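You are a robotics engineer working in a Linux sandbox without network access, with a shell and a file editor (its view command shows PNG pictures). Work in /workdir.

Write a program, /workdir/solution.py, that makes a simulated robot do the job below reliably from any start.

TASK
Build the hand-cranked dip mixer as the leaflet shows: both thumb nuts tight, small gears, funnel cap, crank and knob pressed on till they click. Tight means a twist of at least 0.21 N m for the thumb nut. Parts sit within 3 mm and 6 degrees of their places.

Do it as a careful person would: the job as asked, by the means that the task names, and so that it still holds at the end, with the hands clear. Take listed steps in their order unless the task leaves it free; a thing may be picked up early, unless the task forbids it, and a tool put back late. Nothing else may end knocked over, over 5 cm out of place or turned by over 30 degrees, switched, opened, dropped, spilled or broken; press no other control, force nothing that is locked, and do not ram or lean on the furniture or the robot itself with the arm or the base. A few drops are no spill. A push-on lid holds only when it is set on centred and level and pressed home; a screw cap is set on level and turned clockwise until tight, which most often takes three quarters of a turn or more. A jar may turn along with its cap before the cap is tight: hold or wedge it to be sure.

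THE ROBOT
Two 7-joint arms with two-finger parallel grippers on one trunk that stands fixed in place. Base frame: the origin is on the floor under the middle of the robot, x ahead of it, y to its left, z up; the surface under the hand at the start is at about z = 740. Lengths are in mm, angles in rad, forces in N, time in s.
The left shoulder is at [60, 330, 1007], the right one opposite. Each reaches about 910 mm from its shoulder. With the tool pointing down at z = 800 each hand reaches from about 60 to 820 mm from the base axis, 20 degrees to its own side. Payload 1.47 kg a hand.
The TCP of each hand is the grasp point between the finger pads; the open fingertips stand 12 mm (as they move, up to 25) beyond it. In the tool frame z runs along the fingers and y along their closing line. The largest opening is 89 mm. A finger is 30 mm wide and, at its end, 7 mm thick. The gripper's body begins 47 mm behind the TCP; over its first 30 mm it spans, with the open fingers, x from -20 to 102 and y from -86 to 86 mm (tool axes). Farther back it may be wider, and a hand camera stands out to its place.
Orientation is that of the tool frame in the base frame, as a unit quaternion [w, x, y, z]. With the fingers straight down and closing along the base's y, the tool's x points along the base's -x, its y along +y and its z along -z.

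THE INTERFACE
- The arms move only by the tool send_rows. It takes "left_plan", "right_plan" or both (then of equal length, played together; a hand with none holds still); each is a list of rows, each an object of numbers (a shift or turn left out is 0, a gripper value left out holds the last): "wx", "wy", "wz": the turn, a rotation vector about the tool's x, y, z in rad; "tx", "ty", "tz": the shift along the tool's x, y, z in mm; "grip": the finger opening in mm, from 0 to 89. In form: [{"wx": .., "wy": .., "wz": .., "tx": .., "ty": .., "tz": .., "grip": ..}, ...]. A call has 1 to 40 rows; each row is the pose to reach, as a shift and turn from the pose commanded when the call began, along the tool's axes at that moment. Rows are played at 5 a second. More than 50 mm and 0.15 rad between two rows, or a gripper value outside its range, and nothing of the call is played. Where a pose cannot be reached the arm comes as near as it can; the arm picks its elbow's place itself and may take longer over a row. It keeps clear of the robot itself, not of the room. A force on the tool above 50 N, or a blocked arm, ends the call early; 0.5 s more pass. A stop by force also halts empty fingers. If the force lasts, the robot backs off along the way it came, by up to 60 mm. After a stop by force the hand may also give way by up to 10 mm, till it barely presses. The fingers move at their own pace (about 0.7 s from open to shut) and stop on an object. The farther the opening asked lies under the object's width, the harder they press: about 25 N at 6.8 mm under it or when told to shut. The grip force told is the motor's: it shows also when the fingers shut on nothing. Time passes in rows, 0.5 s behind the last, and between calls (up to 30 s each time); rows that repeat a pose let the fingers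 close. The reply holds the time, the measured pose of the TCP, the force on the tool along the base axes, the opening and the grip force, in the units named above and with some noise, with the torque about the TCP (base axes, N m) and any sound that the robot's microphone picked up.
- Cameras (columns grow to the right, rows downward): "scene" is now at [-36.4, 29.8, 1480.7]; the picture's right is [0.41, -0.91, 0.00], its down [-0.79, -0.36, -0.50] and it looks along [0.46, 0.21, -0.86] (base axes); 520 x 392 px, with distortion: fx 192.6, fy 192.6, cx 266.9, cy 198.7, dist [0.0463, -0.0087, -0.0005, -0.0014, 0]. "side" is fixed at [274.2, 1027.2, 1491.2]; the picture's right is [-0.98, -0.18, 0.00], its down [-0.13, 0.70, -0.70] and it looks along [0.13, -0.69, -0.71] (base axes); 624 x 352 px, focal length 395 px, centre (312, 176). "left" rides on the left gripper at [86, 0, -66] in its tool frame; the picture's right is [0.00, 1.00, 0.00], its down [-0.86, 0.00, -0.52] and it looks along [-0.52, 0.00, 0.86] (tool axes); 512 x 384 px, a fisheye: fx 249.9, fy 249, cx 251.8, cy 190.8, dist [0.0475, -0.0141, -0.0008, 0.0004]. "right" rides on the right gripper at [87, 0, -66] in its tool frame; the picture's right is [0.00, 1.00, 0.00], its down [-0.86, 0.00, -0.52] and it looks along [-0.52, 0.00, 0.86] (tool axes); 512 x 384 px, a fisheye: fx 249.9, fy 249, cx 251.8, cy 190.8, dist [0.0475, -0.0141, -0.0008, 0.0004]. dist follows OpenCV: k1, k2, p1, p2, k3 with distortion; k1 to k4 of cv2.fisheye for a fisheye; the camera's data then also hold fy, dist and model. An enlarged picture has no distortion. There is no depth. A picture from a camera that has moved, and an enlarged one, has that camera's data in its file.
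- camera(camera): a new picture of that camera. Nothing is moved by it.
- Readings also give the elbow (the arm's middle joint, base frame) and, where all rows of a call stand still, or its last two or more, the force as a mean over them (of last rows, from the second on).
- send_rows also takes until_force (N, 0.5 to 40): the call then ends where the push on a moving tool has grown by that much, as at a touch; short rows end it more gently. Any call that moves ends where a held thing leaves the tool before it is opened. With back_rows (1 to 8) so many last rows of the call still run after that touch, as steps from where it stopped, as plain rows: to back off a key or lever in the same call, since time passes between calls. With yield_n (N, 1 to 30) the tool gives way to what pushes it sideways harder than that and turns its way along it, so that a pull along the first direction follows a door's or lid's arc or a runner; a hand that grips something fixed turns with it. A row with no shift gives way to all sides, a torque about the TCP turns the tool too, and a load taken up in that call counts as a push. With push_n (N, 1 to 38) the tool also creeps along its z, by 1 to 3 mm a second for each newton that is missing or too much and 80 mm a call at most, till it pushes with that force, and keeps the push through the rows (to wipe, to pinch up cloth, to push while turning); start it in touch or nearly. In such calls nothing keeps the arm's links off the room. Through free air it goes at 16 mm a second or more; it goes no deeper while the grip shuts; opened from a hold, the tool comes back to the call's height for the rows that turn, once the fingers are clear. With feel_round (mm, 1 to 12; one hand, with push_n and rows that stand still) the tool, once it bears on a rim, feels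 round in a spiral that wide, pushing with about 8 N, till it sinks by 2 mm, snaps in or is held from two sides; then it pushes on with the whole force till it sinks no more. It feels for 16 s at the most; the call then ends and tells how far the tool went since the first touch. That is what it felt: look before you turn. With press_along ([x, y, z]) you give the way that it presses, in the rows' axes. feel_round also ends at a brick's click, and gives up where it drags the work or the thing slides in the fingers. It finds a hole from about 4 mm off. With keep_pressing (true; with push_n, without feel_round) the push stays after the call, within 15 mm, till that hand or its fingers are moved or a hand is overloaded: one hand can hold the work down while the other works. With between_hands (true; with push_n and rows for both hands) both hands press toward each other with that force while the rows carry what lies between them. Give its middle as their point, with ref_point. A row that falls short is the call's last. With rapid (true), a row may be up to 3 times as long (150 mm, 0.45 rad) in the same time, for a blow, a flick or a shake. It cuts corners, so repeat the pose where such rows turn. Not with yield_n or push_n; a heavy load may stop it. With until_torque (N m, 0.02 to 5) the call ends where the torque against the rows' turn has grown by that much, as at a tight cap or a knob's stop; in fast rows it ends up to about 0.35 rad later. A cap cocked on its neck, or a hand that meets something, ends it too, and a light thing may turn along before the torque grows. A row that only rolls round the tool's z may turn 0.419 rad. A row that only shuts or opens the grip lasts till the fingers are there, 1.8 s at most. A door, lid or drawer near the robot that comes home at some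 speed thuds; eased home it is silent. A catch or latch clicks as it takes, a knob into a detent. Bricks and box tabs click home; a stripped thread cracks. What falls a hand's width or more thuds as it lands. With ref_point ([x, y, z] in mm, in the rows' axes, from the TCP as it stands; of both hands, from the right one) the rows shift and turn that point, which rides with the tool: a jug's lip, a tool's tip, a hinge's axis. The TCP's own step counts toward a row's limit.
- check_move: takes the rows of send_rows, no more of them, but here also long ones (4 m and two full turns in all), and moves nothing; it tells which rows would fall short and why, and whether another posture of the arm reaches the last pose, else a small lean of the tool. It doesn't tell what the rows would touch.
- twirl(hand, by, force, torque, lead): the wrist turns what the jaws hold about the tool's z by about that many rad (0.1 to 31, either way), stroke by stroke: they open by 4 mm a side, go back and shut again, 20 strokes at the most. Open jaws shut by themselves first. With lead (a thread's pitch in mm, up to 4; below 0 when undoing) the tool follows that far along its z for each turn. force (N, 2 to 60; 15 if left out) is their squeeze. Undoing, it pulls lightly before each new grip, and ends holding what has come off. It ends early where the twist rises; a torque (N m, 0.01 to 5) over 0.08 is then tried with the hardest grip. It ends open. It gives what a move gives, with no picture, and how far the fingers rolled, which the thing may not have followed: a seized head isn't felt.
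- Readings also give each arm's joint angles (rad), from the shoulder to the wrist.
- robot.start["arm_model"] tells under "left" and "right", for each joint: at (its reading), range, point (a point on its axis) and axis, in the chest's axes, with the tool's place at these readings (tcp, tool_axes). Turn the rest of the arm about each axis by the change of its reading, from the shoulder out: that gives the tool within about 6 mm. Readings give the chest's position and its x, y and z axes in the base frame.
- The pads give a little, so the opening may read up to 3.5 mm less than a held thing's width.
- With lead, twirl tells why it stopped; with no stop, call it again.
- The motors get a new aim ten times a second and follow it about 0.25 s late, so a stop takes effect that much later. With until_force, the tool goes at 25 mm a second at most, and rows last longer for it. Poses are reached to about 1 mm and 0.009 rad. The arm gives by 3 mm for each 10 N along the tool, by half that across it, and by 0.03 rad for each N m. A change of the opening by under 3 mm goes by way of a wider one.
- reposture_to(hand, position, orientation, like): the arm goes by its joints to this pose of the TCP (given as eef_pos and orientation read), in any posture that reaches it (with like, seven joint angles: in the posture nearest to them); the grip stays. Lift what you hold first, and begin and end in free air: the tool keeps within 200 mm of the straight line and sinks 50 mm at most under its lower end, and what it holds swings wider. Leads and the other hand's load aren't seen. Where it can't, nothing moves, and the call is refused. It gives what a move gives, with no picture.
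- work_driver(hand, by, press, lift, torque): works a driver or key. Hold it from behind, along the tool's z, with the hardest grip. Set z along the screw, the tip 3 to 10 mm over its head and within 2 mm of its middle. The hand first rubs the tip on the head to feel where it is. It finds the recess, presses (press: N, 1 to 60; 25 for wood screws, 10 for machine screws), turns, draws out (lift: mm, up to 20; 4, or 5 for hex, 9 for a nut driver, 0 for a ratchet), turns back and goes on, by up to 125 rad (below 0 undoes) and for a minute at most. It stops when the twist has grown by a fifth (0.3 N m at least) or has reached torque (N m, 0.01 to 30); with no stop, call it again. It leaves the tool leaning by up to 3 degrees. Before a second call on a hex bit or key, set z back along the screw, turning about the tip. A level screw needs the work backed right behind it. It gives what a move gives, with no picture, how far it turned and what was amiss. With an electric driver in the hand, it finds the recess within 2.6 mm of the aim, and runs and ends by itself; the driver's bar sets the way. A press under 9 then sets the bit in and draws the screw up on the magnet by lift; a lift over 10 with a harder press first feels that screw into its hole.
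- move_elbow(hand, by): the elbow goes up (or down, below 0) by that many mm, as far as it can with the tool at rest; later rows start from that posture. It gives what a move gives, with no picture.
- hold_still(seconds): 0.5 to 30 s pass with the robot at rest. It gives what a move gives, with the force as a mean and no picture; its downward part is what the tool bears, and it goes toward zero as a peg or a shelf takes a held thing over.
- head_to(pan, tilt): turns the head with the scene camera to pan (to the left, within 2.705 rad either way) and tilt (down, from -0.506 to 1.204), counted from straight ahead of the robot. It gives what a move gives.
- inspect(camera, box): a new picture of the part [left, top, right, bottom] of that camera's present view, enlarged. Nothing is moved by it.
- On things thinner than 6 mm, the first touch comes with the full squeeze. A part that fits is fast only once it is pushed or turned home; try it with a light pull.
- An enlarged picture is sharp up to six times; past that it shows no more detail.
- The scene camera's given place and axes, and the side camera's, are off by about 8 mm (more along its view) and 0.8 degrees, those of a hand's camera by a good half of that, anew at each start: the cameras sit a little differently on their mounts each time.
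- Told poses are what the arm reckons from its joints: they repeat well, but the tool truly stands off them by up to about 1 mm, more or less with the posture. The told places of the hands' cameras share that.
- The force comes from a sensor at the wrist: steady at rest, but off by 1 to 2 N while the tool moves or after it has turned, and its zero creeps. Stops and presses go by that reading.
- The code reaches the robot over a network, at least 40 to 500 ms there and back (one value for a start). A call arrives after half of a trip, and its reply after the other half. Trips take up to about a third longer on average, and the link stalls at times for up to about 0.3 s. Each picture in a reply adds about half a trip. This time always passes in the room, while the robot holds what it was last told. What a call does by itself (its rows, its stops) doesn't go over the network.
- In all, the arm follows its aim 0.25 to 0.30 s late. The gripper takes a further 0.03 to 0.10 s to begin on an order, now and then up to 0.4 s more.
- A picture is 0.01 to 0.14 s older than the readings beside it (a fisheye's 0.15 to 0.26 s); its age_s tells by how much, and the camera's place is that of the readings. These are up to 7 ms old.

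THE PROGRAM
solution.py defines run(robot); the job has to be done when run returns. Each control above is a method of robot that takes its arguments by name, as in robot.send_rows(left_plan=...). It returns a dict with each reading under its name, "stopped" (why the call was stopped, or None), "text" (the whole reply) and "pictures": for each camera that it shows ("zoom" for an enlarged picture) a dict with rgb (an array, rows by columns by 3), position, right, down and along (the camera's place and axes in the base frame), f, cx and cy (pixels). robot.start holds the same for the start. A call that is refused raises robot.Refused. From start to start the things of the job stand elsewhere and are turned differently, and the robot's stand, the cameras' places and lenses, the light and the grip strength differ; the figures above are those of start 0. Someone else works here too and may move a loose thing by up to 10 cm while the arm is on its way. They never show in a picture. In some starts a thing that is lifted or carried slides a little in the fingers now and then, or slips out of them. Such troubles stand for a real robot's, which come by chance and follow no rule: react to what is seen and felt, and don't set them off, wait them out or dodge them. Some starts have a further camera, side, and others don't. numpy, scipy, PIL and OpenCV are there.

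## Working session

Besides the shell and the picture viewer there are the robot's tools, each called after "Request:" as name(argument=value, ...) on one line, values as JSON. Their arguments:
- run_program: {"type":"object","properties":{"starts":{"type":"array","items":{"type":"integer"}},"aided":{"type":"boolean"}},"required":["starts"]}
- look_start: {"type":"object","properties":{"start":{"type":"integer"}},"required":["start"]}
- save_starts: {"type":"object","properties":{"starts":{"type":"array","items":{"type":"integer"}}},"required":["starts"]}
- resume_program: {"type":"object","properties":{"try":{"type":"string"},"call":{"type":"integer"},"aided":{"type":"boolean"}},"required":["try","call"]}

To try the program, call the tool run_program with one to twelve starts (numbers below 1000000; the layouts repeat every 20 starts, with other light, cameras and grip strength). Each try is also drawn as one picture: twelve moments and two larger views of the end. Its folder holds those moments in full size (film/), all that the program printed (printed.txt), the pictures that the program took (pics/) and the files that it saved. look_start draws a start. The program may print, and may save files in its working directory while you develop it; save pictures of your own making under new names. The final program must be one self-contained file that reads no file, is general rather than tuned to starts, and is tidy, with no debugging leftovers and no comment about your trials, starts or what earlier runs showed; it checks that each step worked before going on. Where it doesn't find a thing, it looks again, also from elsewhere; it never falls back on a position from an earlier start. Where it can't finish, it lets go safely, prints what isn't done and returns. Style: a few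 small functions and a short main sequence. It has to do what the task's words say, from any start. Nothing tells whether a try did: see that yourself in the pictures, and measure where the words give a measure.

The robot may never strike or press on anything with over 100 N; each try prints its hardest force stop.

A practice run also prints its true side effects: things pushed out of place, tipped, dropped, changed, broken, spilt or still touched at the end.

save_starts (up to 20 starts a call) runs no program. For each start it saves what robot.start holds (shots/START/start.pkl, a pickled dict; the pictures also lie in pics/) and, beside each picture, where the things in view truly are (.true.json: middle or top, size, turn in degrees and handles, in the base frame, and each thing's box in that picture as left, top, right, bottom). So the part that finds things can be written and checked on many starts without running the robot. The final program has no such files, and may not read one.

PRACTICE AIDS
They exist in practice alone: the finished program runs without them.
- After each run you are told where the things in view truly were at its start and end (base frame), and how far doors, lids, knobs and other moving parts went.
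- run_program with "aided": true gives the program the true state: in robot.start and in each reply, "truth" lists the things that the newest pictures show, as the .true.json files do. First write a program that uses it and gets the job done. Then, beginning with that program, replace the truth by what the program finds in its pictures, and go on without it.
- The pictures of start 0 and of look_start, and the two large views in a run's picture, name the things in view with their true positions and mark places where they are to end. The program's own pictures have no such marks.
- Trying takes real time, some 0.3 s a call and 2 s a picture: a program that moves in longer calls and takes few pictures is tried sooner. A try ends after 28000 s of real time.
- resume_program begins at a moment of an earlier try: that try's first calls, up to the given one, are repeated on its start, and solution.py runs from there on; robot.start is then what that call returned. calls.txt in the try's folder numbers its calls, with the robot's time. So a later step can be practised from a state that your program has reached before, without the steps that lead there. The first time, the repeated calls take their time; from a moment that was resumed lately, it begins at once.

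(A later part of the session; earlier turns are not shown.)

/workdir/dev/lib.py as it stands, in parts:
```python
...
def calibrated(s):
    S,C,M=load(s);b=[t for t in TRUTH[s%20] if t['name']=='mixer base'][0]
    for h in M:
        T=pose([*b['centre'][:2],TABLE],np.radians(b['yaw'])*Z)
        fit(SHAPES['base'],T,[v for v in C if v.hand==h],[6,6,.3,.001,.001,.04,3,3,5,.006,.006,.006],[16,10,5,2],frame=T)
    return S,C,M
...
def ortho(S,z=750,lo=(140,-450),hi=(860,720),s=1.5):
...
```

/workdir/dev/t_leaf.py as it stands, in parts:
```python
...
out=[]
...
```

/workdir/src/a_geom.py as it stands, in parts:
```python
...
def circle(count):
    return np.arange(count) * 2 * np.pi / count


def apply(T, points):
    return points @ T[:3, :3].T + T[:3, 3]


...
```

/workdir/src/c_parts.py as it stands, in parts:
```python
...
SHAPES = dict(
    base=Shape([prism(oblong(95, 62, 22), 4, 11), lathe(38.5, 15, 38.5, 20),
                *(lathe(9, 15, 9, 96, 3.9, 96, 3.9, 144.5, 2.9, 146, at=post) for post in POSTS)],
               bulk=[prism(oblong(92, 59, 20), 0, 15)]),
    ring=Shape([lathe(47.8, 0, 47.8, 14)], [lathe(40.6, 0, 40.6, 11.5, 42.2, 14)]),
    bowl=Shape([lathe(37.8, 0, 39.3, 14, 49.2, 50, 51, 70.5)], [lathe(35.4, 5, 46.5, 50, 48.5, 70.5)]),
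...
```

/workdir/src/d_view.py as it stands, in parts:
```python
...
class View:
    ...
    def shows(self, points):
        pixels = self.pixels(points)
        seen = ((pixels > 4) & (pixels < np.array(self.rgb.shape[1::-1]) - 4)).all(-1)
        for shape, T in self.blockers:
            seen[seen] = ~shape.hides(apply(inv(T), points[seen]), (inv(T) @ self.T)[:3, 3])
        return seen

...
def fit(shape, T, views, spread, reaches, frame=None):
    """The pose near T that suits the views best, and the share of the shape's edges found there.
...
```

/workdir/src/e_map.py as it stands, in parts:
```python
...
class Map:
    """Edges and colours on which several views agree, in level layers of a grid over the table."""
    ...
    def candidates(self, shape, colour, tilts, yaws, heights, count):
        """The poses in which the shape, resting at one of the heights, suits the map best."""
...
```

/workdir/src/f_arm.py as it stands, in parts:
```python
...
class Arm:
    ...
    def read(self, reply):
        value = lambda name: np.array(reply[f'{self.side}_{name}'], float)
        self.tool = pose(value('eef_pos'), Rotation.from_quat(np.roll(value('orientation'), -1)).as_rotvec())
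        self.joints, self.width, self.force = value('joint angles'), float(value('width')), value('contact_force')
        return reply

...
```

Request:
run_program(starts=[40,21,22,43,24,25,46,27,28,29,30,31], aided=true)

```text
start 40: the program ran to its end; ended at 176 s after 139 calls; force stops 0; side effects: none; picture: runs/011_start40/film.png
truly, at the start (base frame, mm): mixer base middle [395.0, 220.0, 813.0], turned -90.0 degrees; bowl ring middle [334.0, 417.0, 747.0], turned -93.0 degrees; dip bowl middle [453.0, 409.0, 775.0], turned -91.0 degrees; gear deck middle [363.0, 595.0, 776.0], turned 40.0 degrees; mixer whisk middle [405.0, 99.0, 754.0], turned -100.0 degrees; mixer whisk middle [619.0, -146.0, 785.0], turned 128.0 degrees; thrust washer middle [385.0, 53.0, 761.0], turned -90.0 degrees; drive gear middle [255.0, -8.0, 778.0], turned 0.0 degrees; spacer sleeve middle [308.0, -176.0, 762.0], turned -56.0 degrees; spacer sleeve middle [199.0, 80.0, 752.0], turned 155.0 degrees; gear cover middle [576.0, 550.0, 765.0], turned 0.0 degrees; feed funnel middle [472.0, -90.0, 811.0], turned -98.0 degrees; small gear middle [527.0, 274.0, 749.0], turned -87.0 degrees; small gear middle [264.0, 253.0, 749.0], turned -44.0 degrees; thumb nut middle [225.0, 167.0, 748.0], turned -16.0 degrees; thumb nut middle [455.0, -196.0, 748.0], turned -62.0 degrees
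truly, at the end (base frame, mm): mixer base middle [395.0, 220.0, 813.0], turned -90.0 degrees; bowl ring middle [334.0, 417.0, 747.0], turned -93.0 degrees; dip bowl middle [453.0, 409.0, 775.0], turned -91.0 degrees; gear deck middle [363.0, 595.0, 776.0], turned 40.0 degrees; mixer whisk middle [405.0, 99.0, 754.0], turned -100.0 degrees; mixer whisk middle [619.0, -146.0, 785.0], turned 128.0 degrees; thrust washer middle [385.0, 53.0, 761.0], turned -90.0 degrees; drive gear middle [255.0, -8.0, 778.0], turned 0.0 degrees; spacer sleeve middle [308.0, -176.0, 762.0], turned -56.0 degrees; spacer sleeve middle [199.0, 80.0, 752.0], turned 155.0 degrees; gear cover middle [576.0, 550.0, 765.0], turned 0.0 degrees; feed funnel middle [472.0, -90.0, 811.0], turned -98.0 degrees; small gear middle [527.0, 274.0, 749.0], turned -87.0 degrees; small gear middle [264.0, 253.0, 749.0], turned -44.0 degrees; thumb nut middle [225.0, 167.0, 748.0], turned -16.0 degrees; thumb nut middle [455.0, -196.0, 748.0], turned -62.0 degrees
t 114.1
left 0 [True, True, True, True, True, True]
right 0 [True, True, True, True, True, True]
t 176.1

start 21: the program ran to its end; ended at 149 s after 139 calls; force stops 0; side effects: none; picture: runs/011_start21/film.png
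truly, at the start (base frame, mm): mixer base middle [445.0, 70.0, 813.0], turned -90.0 degrees; bowl ring middle [360.0, 240.0, 747.0], turned -90.0 degrees; dip bowl middle [520.0, 242.0, 775.0], turned -90.0 degrees; gear deck middle [322.0, 394.0, 776.0], turned 116.0 degrees; mixer whisk middle [580.0, 1.0, 785.0], turned 112.0 degrees; mixer whisk middle [477.0, -392.0, 785.0], turned -165.0 degrees; thrust washer middle [435.0, -97.0, 761.0], turned -90.0 degrees; drive gear middle [418.0, -297.0, 778.0], turned -90.0 degrees; spacer sleeve middle [608.0, -239.0, 752.0], turned 105.0 degrees; spacer sleeve middle [600.0, -340.0, 752.0], turned 38.0 degrees; gear cover middle [509.0, 429.0, 765.0], turned -77.0 degrees; feed funnel middle [535.0, -280.0, 811.0], turned -90.0 degrees; small gear middle [331.0, 83.0, 749.0], turned -53.0 degrees; small gear middle [536.0, -355.0, 749.0], turned -54.0 degrees; thumb nut middle [304.0, -240.0, 758.0], turned -176.0 degrees; thumb nut middle [271.0, -144.0, 748.0], turned -154.0 degrees
truly, at the end (base frame, mm): mixer base middle [445.0, 70.0, 813.0], turned -90.0 degrees; bowl ring middle [360.0, 240.0, 747.0], turned -90.0 degrees; dip bowl middle [520.0, 242.0, 775.0], turned -90.0 degrees; gear deck middle [322.0, 394.0, 776.0], turned 116.0 degrees; mixer whisk middle [580.0, 1.0, 785.0], turned 112.0 degrees; mixer whisk middle [477.0, -392.0, 785.0], turned -165.0 degrees; thrust washer middle [435.0, -97.0, 761.0], turned -90.0 degrees; drive gear middle [418.0, -297.0, 778.0], turned -90.0 degrees; spacer sleeve middle [608.0, -239.0, 752.0], turned 105.0 degrees; spacer sleeve middle [600.0, -340.0, 752.0], turned 38.0 degrees; gear cover middle [509.0, 429.0, 765.0], turned -77.0 degrees; feed funnel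 middle [535.0, -280.0, 811.0], turned -90.0 degrees; small gear middle [331.0, 83.0, 749.0], turned -53.0 degrees; small gear middle [536.0, -355.0, 749.0], turned -54.0 degrees; thumb nut middle [304.0, -240.0, 758.0], turned -176.0 degrees; thumb nut middle [271.0, -144.0, 748.0], turned -154.0 degrees
t 92.5
left 0 [True, True, True, True, True, True]
right 0 [True, True, True, True, True, True]
t 148.6

start 22: the program ran to its end; ended at 156 s after 139 calls; force stops 0; side effects: none; picture: runs/011_start22/film.png
truly, at the start (base frame, mm): mixer base middle [493.0, 225.0, 813.0], turned 86.0 degrees; bowl ring middle [437.0, 425.0, 747.0], turned -87.0 degrees; dip bowl middle [638.0, 421.0, 775.0], turned -85.0 degrees; gear deck middle [520.0, 604.0, 776.0], turned 93.0 degrees; mixer whisk middle [689.0, 45.0, 785.0], turned -171.0 degrees; mixer whisk middle [602.0, 66.0, 792.0], turned -92.0 degrees; thrust washer middle [535.0, 53.0, 761.0], turned -90.0 degrees; drive gear middle [534.0, -29.0, 778.0], turned -59.0 degrees; spacer sleeve middle [369.0, 153.0, 752.0], turned 137.0 degrees; spacer sleeve middle [696.0, 197.0, 752.0], turned -160.0 degrees; gear cover middle [691.0, 597.0, 765.0], turned -93.0 degrees; feed funnel middle [635.0, -130.0, 811.0], turned -90.0 degrees; small gear middle [371.0, -39.0, 749.0], turned 140.0 degrees; small gear middle [613.0, 153.0, 749.0], turned -81.0 degrees; thumb nut middle [382.0, 307.0, 748.0], turned 26.0 degrees; thumb nut middle [415.0, 47.0, 758.0], turned 125.0 degrees
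truly, at the end (base frame, mm): mixer base middle [493.0, 225.0, 813.0], turned 86.0 degrees; bowl ring middle [437.0, 425.0, 747.0], turned -87.0 degrees; dip bowl middle [638.0, 421.0, 775.0], turned -85.0 degrees; gear deck middle [520.0, 604.0, 776.0], turned 93.0 degrees; mixer whisk middle [689.0, 45.0, 785.0], turned -171.0 degrees; mixer whisk middle [602.0, 66.0, 792.0], turned -92.0 degrees; thrust washer middle [535.0, 53.0, 761.0], turned -90.0 degrees; drive gear middle [534.0, -29.0, 778.0], turned -59.0 degrees; spacer sleeve middle [369.0, 153.0, 752.0], turned 137.0 degrees; spacer sleeve middle [696.0, 197.0, 752.0], turned -160.0 degrees; gear cover middle [691.0, 597.0, 765.0], turned -93.0 degrees; feed funnel middle [635.0, -130.0, 811.0], turned -90.0 degrees; small gear middle [371.0, -39.0, 749.0], turned 140.0 degrees; small gear middle [613.0, 153.0, 749.0], turned -81.0 degrees; thumb nut middle [382.0, 307.0, 748.0], turned 26.0 degrees; thumb nut middle [415.0, 47.0, 758.0], turned 125.0 degrees
t 96.9
left 0 [True, True, True, True, True, True]
right 0.2 [True, True, True, True, True, True]
t 156.1

start 43: the program ran to its end; ended at 152 s after 139 calls; force stops 0; side effects: none; picture: runs/011_start43/film.png
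truly, at the start (base frame, mm): mixer base middle [507.0, 111.0, 813.0], turned -85.0 degrees; bowl ring middle [441.0, 343.0, 747.0], turned -93.0 degrees; dip bowl middle [559.0, 308.0, 775.0], turned -91.0 degrees; gear deck middle [415.0, 457.0, 775.0], turned -9.0 degrees; mixer whisk middle [308.0, -197.0, 785.0], turned -81.0 degrees; mixer whisk middle [614.0, 116.0, 785.0], turned 156.0 degrees; thrust washer middle [485.0, -47.0, 761.0], turned -90.0 degrees; drive gear middle [351.0, -365.0, 768.0], turned -170.0 degrees; spacer sleeve middle [390.0, 138.0, 752.0], turned -50.0 degrees; spacer sleeve middle [315.0, -115.0, 750.0], turned 2.0 degrees; gear cover middle [609.0, 490.0, 765.0], turned -93.0 degrees; feed funnel middle [574.0, -196.0, 811.0], turned -92.0 degrees; small gear middle [327.0, 178.0, 757.0], turned 56.0 degrees; small gear middle [472.0, -240.0, 759.0], turned -151.0 degrees; thumb nut middle [680.0, -145.0, 748.0], turned -147.0 degrees; thumb nut middle [392.0, 67.0, 748.0], turned 118.0 degrees
truly, at the end (base frame, mm): mixer base middle [507.0, 111.0, 813.0], turned -85.0 degrees; bowl ring middle [441.0, 343.0, 747.0], turned -93.0 degrees; dip bowl middle [559.0, 308.0, 775.0], turned -91.0 degrees; gear deck middle [415.0, 457.0, 775.0], turned -9.0 degrees; mixer whisk middle [308.0, -197.0, 785.0], turned -81.0 degrees; mixer whisk middle [614.0, 116.0, 785.0], turned 156.0 degrees; thrust washer middle [485.0, -47.0, 761.0], turned -90.0 degrees; drive gear middle [351.0, -365.0, 768.0], turned -170.0 degrees; spacer sleeve middle [390.0, 138.0, 752.0], turned -50.0 degrees; spacer sleeve middle [315.0, -115.0, 750.0], turned 2.0 degrees; gear cover middle [609.0, 490.0, 765.0], turned -93.0 degrees; feed funnel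 middle [574.0, -196.0, 811.0], turned -92.0 degrees; small gear middle [327.0, 178.0, 757.0], turned 56.0 degrees; small gear middle [472.0, -240.0, 759.0], turned -151.0 degrees; thumb nut middle [680.0, -145.0, 748.0], turned -147.0 degrees; thumb nut middle [392.0, 67.0, 748.0], turned 118.0 degrees
t 94.8
left 0 [True, True, True, True, True, True]
right 0 [True, True, True, True, True, True]
t 151.7

start 24: the program ran to its end; ended at 209 s after 139 calls; force stops 0; side effects: none; picture: runs/011_start24/film.png
truly, at the start (base frame, mm): mixer base middle [404.0, 203.0, 813.0], turned -84.0 degrees; bowl ring middle [304.0, 436.0, 747.0], turned -1.0 degrees; dip bowl middle [438.0, 412.0, 775.0], turned -81.0 degrees; gear deck middle [227.0, 544.0, 776.0], turned -112.0 degrees; mixer whisk middle [617.0, -75.0, 785.0], turned -176.0 degrees; mixer whisk middle [472.0, -210.0, 785.0], turned 98.0 degrees; thrust washer middle [385.0, 53.0, 761.0], turned -90.0 degrees; drive gear middle [247.0, -255.0, 768.0], turned -161.0 degrees; spacer sleeve middle [505.0, 99.0, 752.0], turned 114.0 degrees; spacer sleeve middle [228.0, 54.0, 752.0], turned -104.0 degrees; gear cover middle [530.0, 605.0, 762.0], turned 37.0 degrees; feed funnel middle [485.0, -130.0, 811.0], turned -90.0 degrees; small gear middle [240.0, 233.0, 761.0], turned -51.0 degrees; small gear middle [294.0, -170.0, 759.0], turned 50.0 degrees; thumb nut middle [223.0, 147.0, 748.0], turned 159.0 degrees; thumb nut middle [384.0, -169.0, 758.0], turned -47.0 degrees
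truly, at the end (base frame, mm): mixer base middle [404.0, 203.0, 813.0], turned -84.0 degrees; bowl ring middle [304.0, 436.0, 747.0], turned -1.0 degrees; dip bowl middle [438.0, 412.0, 775.0], turned -81.0 degrees; gear deck middle [227.0, 544.0, 776.0], turned -112.0 degrees; mixer whisk middle [617.0, -75.0, 785.0], turned -176.0 degrees; mixer whisk middle [472.0, -210.0, 785.0], turned 98.0 degrees; thrust washer middle [385.0, 53.0, 761.0], turned -90.0 degrees; drive gear middle [247.0, -255.0, 768.0], turned -161.0 degrees; spacer sleeve middle [505.0, 99.0, 752.0], turned 114.0 degrees; spacer sleeve middle [228.0, 54.0, 752.0], turned -104.0 degrees; gear cover middle [530.0, 605.0, 762.0], turned 37.0 degrees; feed funnel middle [485.0, -130.0, 811.0], turned -90.0 degrees; small gear middle [240.0, 233.0, 761.0], turned -51.0 degrees; small gear middle [294.0, -170.0, 759.0], turned 50.0 degrees; thumb nut middle [223.0, 147.0, 748.0], turned 159.0 degrees; thumb nut middle [384.0, -169.0, 758.0], turned -47.0 degrees
t 136.5
left 0 [True, True, True, True, True, True]
right 0 [True, True, True, True, True, True]
t 209.1

start 25: the program ran to its end; ended at 211 s after 139 calls; force stops 0; side effects: none; picture: runs/011_start25/film.png
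truly, at the start (base frame, mm): mixer base middle [445.0, 170.0, 813.0], turned -90.0 degrees; bowl ring middle [294.0, 112.0, 747.0], turned -21.0 degrees; dip bowl middle [527.0, 345.0, 775.0], turned -92.0 degrees; gear deck middle [340.0, 404.0, 774.0], turned -171.0 degrees; mixer whisk middle [517.0, 40.0, 785.0], turned -85.0 degrees; mixer whisk middle [632.0, -112.0, 785.0], turned 121.0 degrees; thrust washer middle [435.0, 3.0, 761.0], turned -90.0 degrees; drive gear middle [426.0, -237.0, 778.0], turned 11.0 degrees; spacer sleeve middle [603.0, 165.0, 752.0], turned -59.0 degrees; spacer sleeve middle [353.0, 275.0, 752.0], turned 171.0 degrees; gear cover middle [588.0, 525.0, 765.0], turned 49.0 degrees; feed funnel middle [532.0, -183.0, 811.0], turned -89.0 degrees; small gear middle [260.0, -22.0, 749.0], turned -39.0 degrees; small gear middle [609.0, 9.0, 749.0], turned -149.0 degrees; thumb nut middle [434.0, -54.0, 758.0], turned 178.0 degrees; thumb nut middle [425.0, -105.0, 758.0], turned -99.0 degrees
truly, at the end (base frame, mm): mixer base middle [445.0, 170.0, 813.0], turned -90.0 degrees; bowl ring middle [294.0, 112.0, 747.0], turned -21.0 degrees; dip bowl middle [527.0, 345.0, 775.0], turned -92.0 degrees; gear deck middle [340.0, 404.0, 774.0], turned -171.0 degrees; mixer whisk middle [517.0, 40.0, 785.0], turned -85.0 degrees; mixer whisk middle [632.0, -112.0, 785.0], turned 121.0 degrees; thrust washer middle [435.0, 3.0, 761.0], turned -90.0 degrees; drive gear middle [426.0, -237.0, 778.0], turned 11.0 degrees; spacer sleeve middle [603.0, 165.0, 752.0], turned -59.0 degrees; spacer sleeve middle [353.0, 275.0, 752.0], turned 171.0 degrees; gear cover middle [588.0, 525.0, 765.0], turned 49.0 degrees; feed funnel middle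 [532.0, -183.0, 811.0], turned -89.0 degrees; small gear middle [260.0, -22.0, 749.0], turned -39.0 degrees; small gear middle [609.0, 9.0, 749.0], turned -149.0 degrees; thumb nut middle [434.0, -54.0, 758.0], turned 178.0 degrees; thumb nut middle [425.0, -105.0, 758.0], turned -99.0 degrees
t 135.6
left 0 [True, True, True, True, True, True]
right 0 [True, True, True, True, True, True]
t 210.5

start 46: the program ran to its end; ended at 174 s after 139 calls; force stops 0; side effects: none; picture: runs/011_start46/film.png
truly, at the start (base frame, mm): mixer base middle [532.0, 66.0, 813.0], turned -91.0 degrees; bowl ring middle [415.0, 230.0, 747.0], turned -89.0 degrees; dip bowl middle [532.0, 242.0, 775.0], turned -92.0 degrees; gear deck middle [483.0, 410.0, 775.0], turned -167.0 degrees; mixer whisk middle [632.0, -176.0, 785.0], turned 37.0 degrees; mixer whisk middle [403.0, 5.0, 785.0], turned -63.0 degrees; thrust washer middle [486.0, -119.0, 761.0], turned -99.0 degrees; drive gear middle [624.0, -368.0, 768.0], turned -115.0 degrees; spacer sleeve middle [319.0, 74.0, 752.0], turned 12.0 degrees; spacer sleeve middle [418.0, -313.0, 762.0], turned -54.0 degrees; gear cover middle [725.0, 434.0, 765.0], turned -5.0 degrees; feed funnel middle [581.0, -268.0, 811.0], turned -91.0 degrees; small gear middle [350.0, 143.0, 749.0], turned 130.0 degrees; small gear middle [339.0, -24.0, 749.0], turned 152.0 degrees; thumb nut middle [397.0, -169.0, 758.0], turned 98.0 degrees; thumb nut middle [399.0, -99.0, 758.0], turned 109.0 degrees
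truly, at the end (base frame, mm): mixer base middle [532.0, 66.0, 813.0], turned -91.0 degrees; bowl ring middle [415.0, 230.0, 747.0], turned -89.0 degrees; dip bowl middle [532.0, 242.0, 775.0], turned -92.0 degrees; gear deck middle [483.0, 410.0, 775.0], turned -167.0 degrees; mixer whisk middle [632.0, -176.0, 785.0], turned 37.0 degrees; mixer whisk middle [403.0, 5.0, 785.0], turned -63.0 degrees; thrust washer middle [486.0, -119.0, 761.0], turned -99.0 degrees; drive gear middle [624.0, -368.0, 768.0], turned -115.0 degrees; spacer sleeve middle [319.0, 74.0, 752.0], turned 12.0 degrees; spacer sleeve middle [418.0, -313.0, 762.0], turned -54.0 degrees; gear cover middle [725.0, 434.0, 765.0], turned -5.0 degrees; feed funnel middle [581.0, -268.0, 811.0], turned -91.0 degrees; small gear middle [350.0, 143.0, 749.0], turned 130.0 degrees; small gear middle [339.0, -24.0, 749.0], turned 152.0 degrees; thumb nut middle [397.0, -169.0, 758.0], turned 98.0 degrees; thumb nut middle [399.0, -99.0, 758.0], turned 109.0 degrees
t 111.5
left 0 [True, True, True, True, True, True]
right 0 [True, True, True, True, True, True]
t 174.2

start 27: the program ran to its end; ended at 161 s after 139 calls; force stops 0; side effects: none; picture: runs/011_start27/film.png
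truly, at the start (base frame, mm): mixer base middle [447.0, 111.0, 813.0], turned 78.0 degrees; bowl ring middle [291.0, 300.0, 747.0], turned -84.0 degrees; dip bowl middle [502.0, 298.0, 775.0], turned -94.0 degrees; gear deck middle [236.0, 258.0, 774.0], turned -93.0 degrees; mixer whisk middle [204.0, 69.0, 785.0], turned -128.0 degrees; mixer whisk middle [644.0, -160.0, 785.0], turned 84.0 degrees; thrust washer middle [385.0, -47.0, 761.0], turned -90.0 degrees; drive gear middle [346.0, -131.0, 778.0], turned -53.0 degrees; spacer sleeve middle [410.0, -271.0, 762.0], turned -103.0 degrees; spacer sleeve middle [230.0, -353.0, 752.0], turned 162.0 degrees; gear cover middle [459.0, 464.0, 762.0], turned -7.0 degrees; feed funnel middle [485.0, -230.0, 811.0], turned -90.0 degrees; small gear middle [324.0, -342.0, 749.0], turned -178.0 degrees; small gear middle [618.0, -104.0, 749.0], turned -177.0 degrees; thumb nut middle [312.0, 52.0, 748.0], turned -112.0 degrees; thumb nut middle [200.0, -219.0, 748.0], turned -34.0 degrees
truly, at the end (base frame, mm): mixer base middle [447.0, 111.0, 813.0], turned 78.0 degrees; bowl ring middle [291.0, 300.0, 747.0], turned -84.0 degrees; dip bowl middle [502.0, 298.0, 775.0], turned -94.0 degrees; gear deck middle [236.0, 258.0, 774.0], turned -93.0 degrees; mixer whisk middle [204.0, 69.0, 785.0], turned -128.0 degrees; mixer whisk middle [644.0, -160.0, 785.0], turned 84.0 degrees; thrust washer middle [385.0, -47.0, 761.0], turned -90.0 degrees; drive gear middle [346.0, -131.0, 778.0], turned -53.0 degrees; spacer sleeve middle [410.0, -271.0, 762.0], turned -103.0 degrees; spacer sleeve middle [230.0, -353.0, 752.0], turned 162.0 degrees; gear cover middle [459.0, 464.0, 762.0], turned -7.0 degrees; feed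 funnel middle [485.0, -230.0, 811.0], turned -90.0 degrees; small gear middle [324.0, -342.0, 749.0], turned -178.0 degrees; small gear middle [618.0, -104.0, 749.0], turned -177.0 degrees; thumb nut middle [312.0, 52.0, 748.0], turned -112.0 degrees; thumb nut middle [200.0, -219.0, 748.0], turned -34.0 degrees
t 102.9
left 0 [True, True, True, True, True, True]
right 0 [True, True, True, True, True, True]
t 160.8

start 28: the program ran to its end; ended at 178 s after 139 calls; force stops 0; side effects: none; picture: runs/011_start28/film.png
truly, at the start (base frame, mm): mixer base middle [524.0, 215.0, 813.0], turned -92.0 degrees; bowl ring middle [362.0, 385.0, 747.0], turned -74.0 degrees; dip bowl middle [507.0, 388.0, 775.0], turned -96.0 degrees; gear deck middle [363.0, 490.0, 776.0], turned 99.0 degrees; mixer whisk middle [339.0, 267.0, 785.0], turned 81.0 degrees; mixer whisk middle [597.0, 63.0, 785.0], turned 125.0 degrees; thrust washer middle [435.0, 53.0, 761.0], turned -90.0 degrees; drive gear middle [317.0, -220.0, 773.0], turned -67.0 degrees; spacer sleeve middle [378.0, 176.0, 752.0], turned -39.0 degrees; spacer sleeve middle [713.0, -158.0, 752.0], turned 108.0 degrees; gear cover middle [593.0, 558.0, 765.0], turned 27.0 degrees; feed funnel middle [523.0, -117.0, 811.0], turned -92.0 degrees; small gear middle [398.0, -156.0, 759.0], turned -100.0 degrees; small gear middle [309.0, 115.0, 749.0], turned 177.0 degrees; thumb nut middle [550.0, -196.0, 748.0], turned 85.0 degrees; thumb nut middle [403.0, 268.0, 748.0], turned 155.0 degrees
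truly, at the end (base frame, mm): mixer base middle [524.0, 215.0, 813.0], turned -92.0 degrees; bowl ring middle [362.0, 385.0, 747.0], turned -74.0 degrees; dip bowl middle [507.0, 388.0, 775.0], turned -96.0 degrees; gear deck middle [363.0, 490.0, 776.0], turned 99.0 degrees; mixer whisk middle [339.0, 267.0, 785.0], turned 81.0 degrees; mixer whisk middle [597.0, 63.0, 785.0], turned 125.0 degrees; thrust washer middle [435.0, 53.0, 761.0], turned -90.0 degrees; drive gear middle [317.0, -220.0, 773.0], turned -67.0 degrees; spacer sleeve middle [378.0, 176.0, 752.0], turned -39.0 degrees; spacer sleeve middle [713.0, -158.0, 752.0], turned 108.0 degrees; gear cover middle [593.0, 558.0, 765.0], turned 27.0 degrees; feed funnel middle [523.0, -117.0, 811.0], turned -92.0 degrees; small gear middle [398.0, -156.0, 759.0], turned -100.0 degrees; small gear middle [309.0, 115.0, 749.0], turned 177.0 degrees; thumb nut middle [550.0, -196.0, 748.0], turned 85.0 degrees; thumb nut middle [403.0, 268.0, 748.0], turned 155.0 degrees
t 114.8
left 0 [True, True, True, True, True, True]
right 0.2 [True, True, True, True, True, True]
t 177.9

start 29: the program ran to its end; ended at 162 s after 139 calls; force stops 0; side effects: none; picture: runs/011_start29/film.png
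truly, at the start (base frame, mm): mixer base middle [400.0, 173.0, 813.0], turned -95.0 degrees; bowl ring middle [259.0, 286.0, 747.0], turned -2.0 degrees; dip bowl middle [470.0, 342.0, 775.0], turned -90.0 degrees; gear deck middle [261.0, 558.0, 776.0], turned 89.0 degrees; mixer whisk middle [188.0, -134.0, 785.0], turned 144.0 degrees; mixer whisk middle [235.0, 180.0, 785.0], turned -163.0 degrees; thrust washer middle [385.0, 3.0, 761.0], turned -90.0 degrees; drive gear middle [333.0, -255.0, 776.0], turned -90.0 degrees; spacer sleeve middle [400.0, -172.0, 762.0], turned 147.0 degrees; spacer sleeve middle [294.0, 126.0, 752.0], turned 117.0 degrees; gear cover middle [518.0, 522.0, 765.0], turned 155.0 degrees; feed funnel middle [488.0, -196.0, 811.0], turned -92.0 degrees; small gear middle [630.0, -94.0, 749.0], turned 179.0 degrees; small gear middle [695.0, -128.0, 749.0], turned 131.0 degrees; thumb nut middle [403.0, -244.0, 758.0], turned -120.0 degrees; thumb nut middle [197.0, -216.0, 748.0], turned -99.0 degrees
truly, at the end (base frame, mm): mixer base middle [400.0, 173.0, 813.0], turned -95.0 degrees; bowl ring middle [259.0, 286.0, 747.0], turned -2.0 degrees; dip bowl middle [470.0, 342.0, 775.0], turned -90.0 degrees; gear deck middle [261.0, 558.0, 776.0], turned 89.0 degrees; mixer whisk middle [188.0, -134.0, 785.0], turned 144.0 degrees; mixer whisk middle [235.0, 180.0, 785.0], turned -163.0 degrees; thrust washer middle [385.0, 3.0, 761.0], turned -90.0 degrees; drive gear middle [333.0, -255.0, 776.0], turned -90.0 degrees; spacer sleeve middle [400.0, -172.0, 762.0], turned 147.0 degrees; spacer sleeve middle [294.0, 126.0, 752.0], turned 117.0 degrees; gear cover middle [518.0, 522.0, 765.0], turned 155.0 degrees; feed funnel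 middle [488.0, -196.0, 811.0], turned -92.0 degrees; small gear middle [630.0, -94.0, 749.0], turned 179.0 degrees; small gear middle [695.0, -128.0, 749.0], turned 131.0 degrees; thumb nut middle [403.0, -244.0, 758.0], turned -120.0 degrees; thumb nut middle [197.0, -216.0, 748.0], turned -99.0 degrees
t 102.2
left 0 [True, True, True, True, True, True]
right 0 [True, True, True, True, True, True]
t 162.1

start 30: the program ran to its end; ended at 155 s after 139 calls; force stops 0; side effects: none; picture: runs/011_start30/film.png
truly, at the start (base frame, mm): mixer base middle [395.0, 20.0, 813.0], turned -90.0 degrees; bowl ring middle [294.0, 191.0, 747.0], turned -110.0 degrees; dip bowl middle [470.0, 192.0, 775.0], turned -90.0 degrees; gear deck middle [330.0, 269.0, 776.0], turned 100.0 degrees; mixer whisk middle [497.0, 38.0, 785.0], turned -179.0 degrees; mixer whisk middle [485.0, -255.0, 792.0], turned -90.0 degrees; thrust washer middle [384.0, -144.0, 761.0], turned -89.0 degrees; drive gear middle [391.0, -327.0, 778.0], turned -177.0 degrees; spacer sleeve middle [290.0, -11.0, 752.0], turned -166.0 degrees; spacer sleeve middle [267.0, 46.0, 752.0], turned 5.0 degrees; gear cover middle [515.0, 353.0, 765.0], turned -85.0 degrees; feed funnel middle [485.0, -330.0, 811.0], turned -90.0 degrees; small gear middle [313.0, -204.0, 759.0], turned -18.0 degrees; small gear middle [234.0, -54.0, 749.0], turned -147.0 degrees; thumb nut middle [204.0, -385.0, 748.0], turned 96.0 degrees; thumb nut middle [577.0, -342.0, 748.0], turned -7.0 degrees
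truly, at the end (base frame, mm): mixer base middle [395.0, 20.0, 813.0], turned -90.0 degrees; bowl ring middle [294.0, 191.0, 747.0], turned -110.0 degrees; dip bowl middle [470.0, 192.0, 775.0], turned -90.0 degrees; gear deck middle [330.0, 269.0, 776.0], turned 100.0 degrees; mixer whisk middle [497.0, 38.0, 785.0], turned -179.0 degrees; mixer whisk middle [485.0, -255.0, 792.0], turned -90.0 degrees; thrust washer middle [384.0, -144.0, 761.0], turned -89.0 degrees; drive gear middle [391.0, -327.0, 778.0], turned -177.0 degrees; spacer sleeve middle [290.0, -11.0, 752.0], turned -166.0 degrees; spacer sleeve middle [267.0, 46.0, 752.0], turned 5.0 degrees; gear cover middle [515.0, 353.0, 765.0], turned -85.0 degrees; feed funnel middle [485.0, -330.0, 811.0], turned -90.0 degrees; small gear middle [313.0, -204.0, 759.0], turned -18.0 degrees; small gear middle [234.0, -54.0, 749.0], turned -147.0 degrees; thumb nut middle [204.0, -385.0, 748.0], turned 96.0 degrees; thumb nut middle [577.0, -342.0, 748.0], turned -7.0 degrees
t 97.4
left 0 [True, True, True, True, True, True]
right 0 [True, True, True, True, True, True]
t 155.1

start 31: the program ran to its end; ended at 183 s after 139 calls; force stops 0; side effects: none; picture: runs/011_start31/film.png
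truly, at the start (base frame, mm): mixer base middle [494.0, 152.0, 813.0], turned -85.0 degrees; bowl ring middle [394.0, 368.0, 747.0], turned -96.0 degrees; dip bowl middle [551.0, 351.0, 775.0], turned -86.0 degrees; gear deck middle [390.0, 449.0, 776.0], turned 99.0 degrees; mixer whisk middle [563.0, -271.0, 785.0], turned 86.0 degrees; mixer whisk middle [362.0, -319.0, 785.0], turned -103.0 degrees; thrust washer middle [485.0, 3.0, 761.0], turned -90.0 degrees; drive gear middle [305.0, 1.0, 768.0], turned -44.0 degrees; spacer sleeve middle [307.0, 235.0, 752.0], turned -57.0 degrees; spacer sleeve middle [313.0, -209.0, 752.0], turned 99.0 degrees; gear cover middle [553.0, 518.0, 765.0], turned -84.0 degrees; feed funnel middle [622.0, -156.0, 811.0], turned -112.0 degrees; small gear middle [380.0, 257.0, 749.0], turned -33.0 degrees; small gear middle [370.0, 113.0, 749.0], turned -111.0 degrees; thumb nut middle [426.0, -18.0, 758.0], turned -169.0 degrees; thumb nut middle [513.0, -55.0, 758.0], turned 139.0 degrees
truly, at the end (base frame, mm): mixer base middle [494.0, 152.0, 813.0], turned -85.0 degrees; bowl ring middle [394.0, 368.0, 747.0], turned -96.0 degrees; dip bowl middle [551.0, 351.0, 775.0], turned -86.0 degrees; gear deck middle [390.0, 449.0, 776.0], turned 99.0 degrees; mixer whisk middle [563.0, -271.0, 785.0], turned 86.0 degrees; mixer whisk middle [362.0, -319.0, 785.0], turned -103.0 degrees; thrust washer middle [485.0, 3.0, 761.0], turned -90.0 degrees; drive gear middle [305.0, 1.0, 768.0], turned -44.0 degrees; spacer sleeve middle [307.0, 235.0, 752.0], turned -57.0 degrees; spacer sleeve middle [313.0, -209.0, 752.0], turned 99.0 degrees; gear cover middle [553.0, 518.0, 765.0], turned -84.0 degrees; feed funnel middle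 [622.0, -156.0, 811.0], turned -112.0 degrees; small gear middle [380.0, 257.0, 749.0], turned -33.0 degrees; small gear middle [370.0, 113.0, 749.0], turned -111.0 degrees; thumb nut middle [426.0, -18.0, 758.0], turned -169.0 degrees; thumb nut middle [513.0, -55.0, 758.0], turned 139.0 degrees
t 115.2
left 0 [True, True, True, True, True, True]
right 0 [True, True, True, True, True, True]
t 182.4
```

```bash
cd /workdir; cat dev/t_leaf.py; cat dev/t_fix.py; cat > dev/t_det.py <<'E'
exec(open('/workdir/dev/lib.py').read())
COL=dict(base='green',ring='red',bowl='pale',deck='green',whisk='metal',small_gear='pale',washer='black',drive_gear='orange',sleeve='black',cover='glass',nut='black',funnel='pale',cap='red',crank='metal',knob='red',rack='wood')
for s in map(int,sys.argv[1:]):
  S,C,M=calibrated(s);m=Map(S,(140,-450),(830,720));out=[]
  for k,c in COL.items():
    sh=SHAPES[k]
    tl=[(0,0,0)] if k!='crank' else [(0,.22,0)]
    H=dict(funnel=[40],washer=[0,10,19],whisk=[0,6.5,10],base=[0],rack=[0]).get(k,[0,10,14])
    for T,sc in m.candidates(sh,c,tl,circle(60),H,5):
        c0=apply(T,sh.centre);vs=[v for v in S if v.shows(c0[None])[0]]
        T2,ma=fit(sh,T,vs,[3,3,4,.08,.08,.06],[8,4,2]);out.append((k,T2,float(sc),float(ma),len(vs)))
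  pickle.dump((out,M),open(f'/workdir/dev/det{s%20}.pkl','wb'));cv2.imwrite(f'/workdir/dev/or{s%20}.png',ortho(S)[...,::-1])
E
export OMP_NUM_THREADS=1 OPENBLAS_NUM_THREADS=1
nohup python3 dev/t_det.py 40 21 22 43 24 25 46 > /tmp/a.log 2>&1 &
nohup python3 dev/t_det.py 27 28 29 30 31 38 > /tmp/b.log 2>&1 &
```

```text
exec(open('dev/lib.py').read())
from scipy.optimize import differential_evolution as de
out=[]
for s,y0 in((12,130),(4,230),(5,150)):
    V=[v for v in survey(s) if v.T[0,3]>380];G=[cv2.GaussianBlur(v.rgb.astype(np.float32),None,1.5) for v in V];G=[g-cv2.GaussianBlur(g,None,8) for g in G]
    mk=lambda q:pose([q[0],y0,740],(-np.pi/2+q[1])*Z)@pose(turn=q[2]*X)
    x,y=np.meshgrid(np.arange(-150,150,3.),np.arange(20,170,3.));g=np.dstack([x,y,0*x])
    def f(q):
        p=apply(mk(q),g);o=np.array([cv2.remap(a,v.pixels(p),None,1) for v,a in zip(V,G)]);return -((o.sum(0)**2).sum()-(o**2).sum())/(o**2).sum()
    r=de(f,[(540,720),(-.2,.2),(.95,1.3)],popsize=25,maxiter=30,seed=0,polish=False);print(r.x*[1,57.3,57.3],r.fun)
    x,y=np.meshgrid(np.arange(-300,300,1.),np.arange(220,-30,-1.));p=apply(mk(r.x),np.dstack([x,y,0*x]))
    o=np.array([cv2.remap(v.rgb,v.pixels(p),None,1) for v in V],float);out.append((o.sum(0)/np.maximum(1,(o.sum(3)>0).sum(0))[...,None]).astype(np.uint8))
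grid(out,3)
exec(open('dev/lib.py').read())
P=pickle.load(open('dev/close12.pkl','rb'));M=pickle.load(open('dev/d12.pkl','rb'))[0]
def ortho(v,T,x0,x1,y0,y1,s):
    x,y=np.meshgrid(np.arange(x0,x1,s),np.arange(y1,y0,-s));im=cv2.remap(v.rgb,v.pixels(apply(T,np.dstack([x,y,0*x]))),None,1)
    for k in range(int(x0//10*10+10),int(x1),10): cv2.line(im,(int((k-x0)/s),0),(int((k-x0)/s),12 if k%50 else 30),(0,255,255))
    for k in range(int(y0//10*10+10),int(y1),10): cv2.line(im,(0,int((y1-k)/s)),(12 if k%50 else 30,int((y1-k)/s)),(0,255,255))
    return im
T=pose([535,-55,818],-np.pi/2*Z)
a=np.hstack([ortho(View(P[i],M['right']),T,-150,150,-60,60,.5) for i in(59,60,61)])
b=np.hstack([cv2.resize(P[i]['rgb'][::-1,::-1],(600,600)) for i in(59,60,61)])[100:500]
V=survey(12);V+=[View(p,M[p['hand']]) for p in pickle.load(open('dev/S/12.pkl','rb')) if p['tag']=='roll']
c=[]
for tilt in(60,63,66):
    T=pose([640,150,740],-np.pi/2*Z)@pose(turn=np.radians(tilt)*X)
    o=np.array([ortho(v,T,-300,300,-30,300,1.) for v in V],float);c.append((o.sum(0)/np.maximum(1,(o.sum(3)>0).sum(0))[...,None]).astype(np.uint8))
cv2.imwrite('dev/o.png',np.vstack([a,b,np.hstack(c)])[...,::-1])
```

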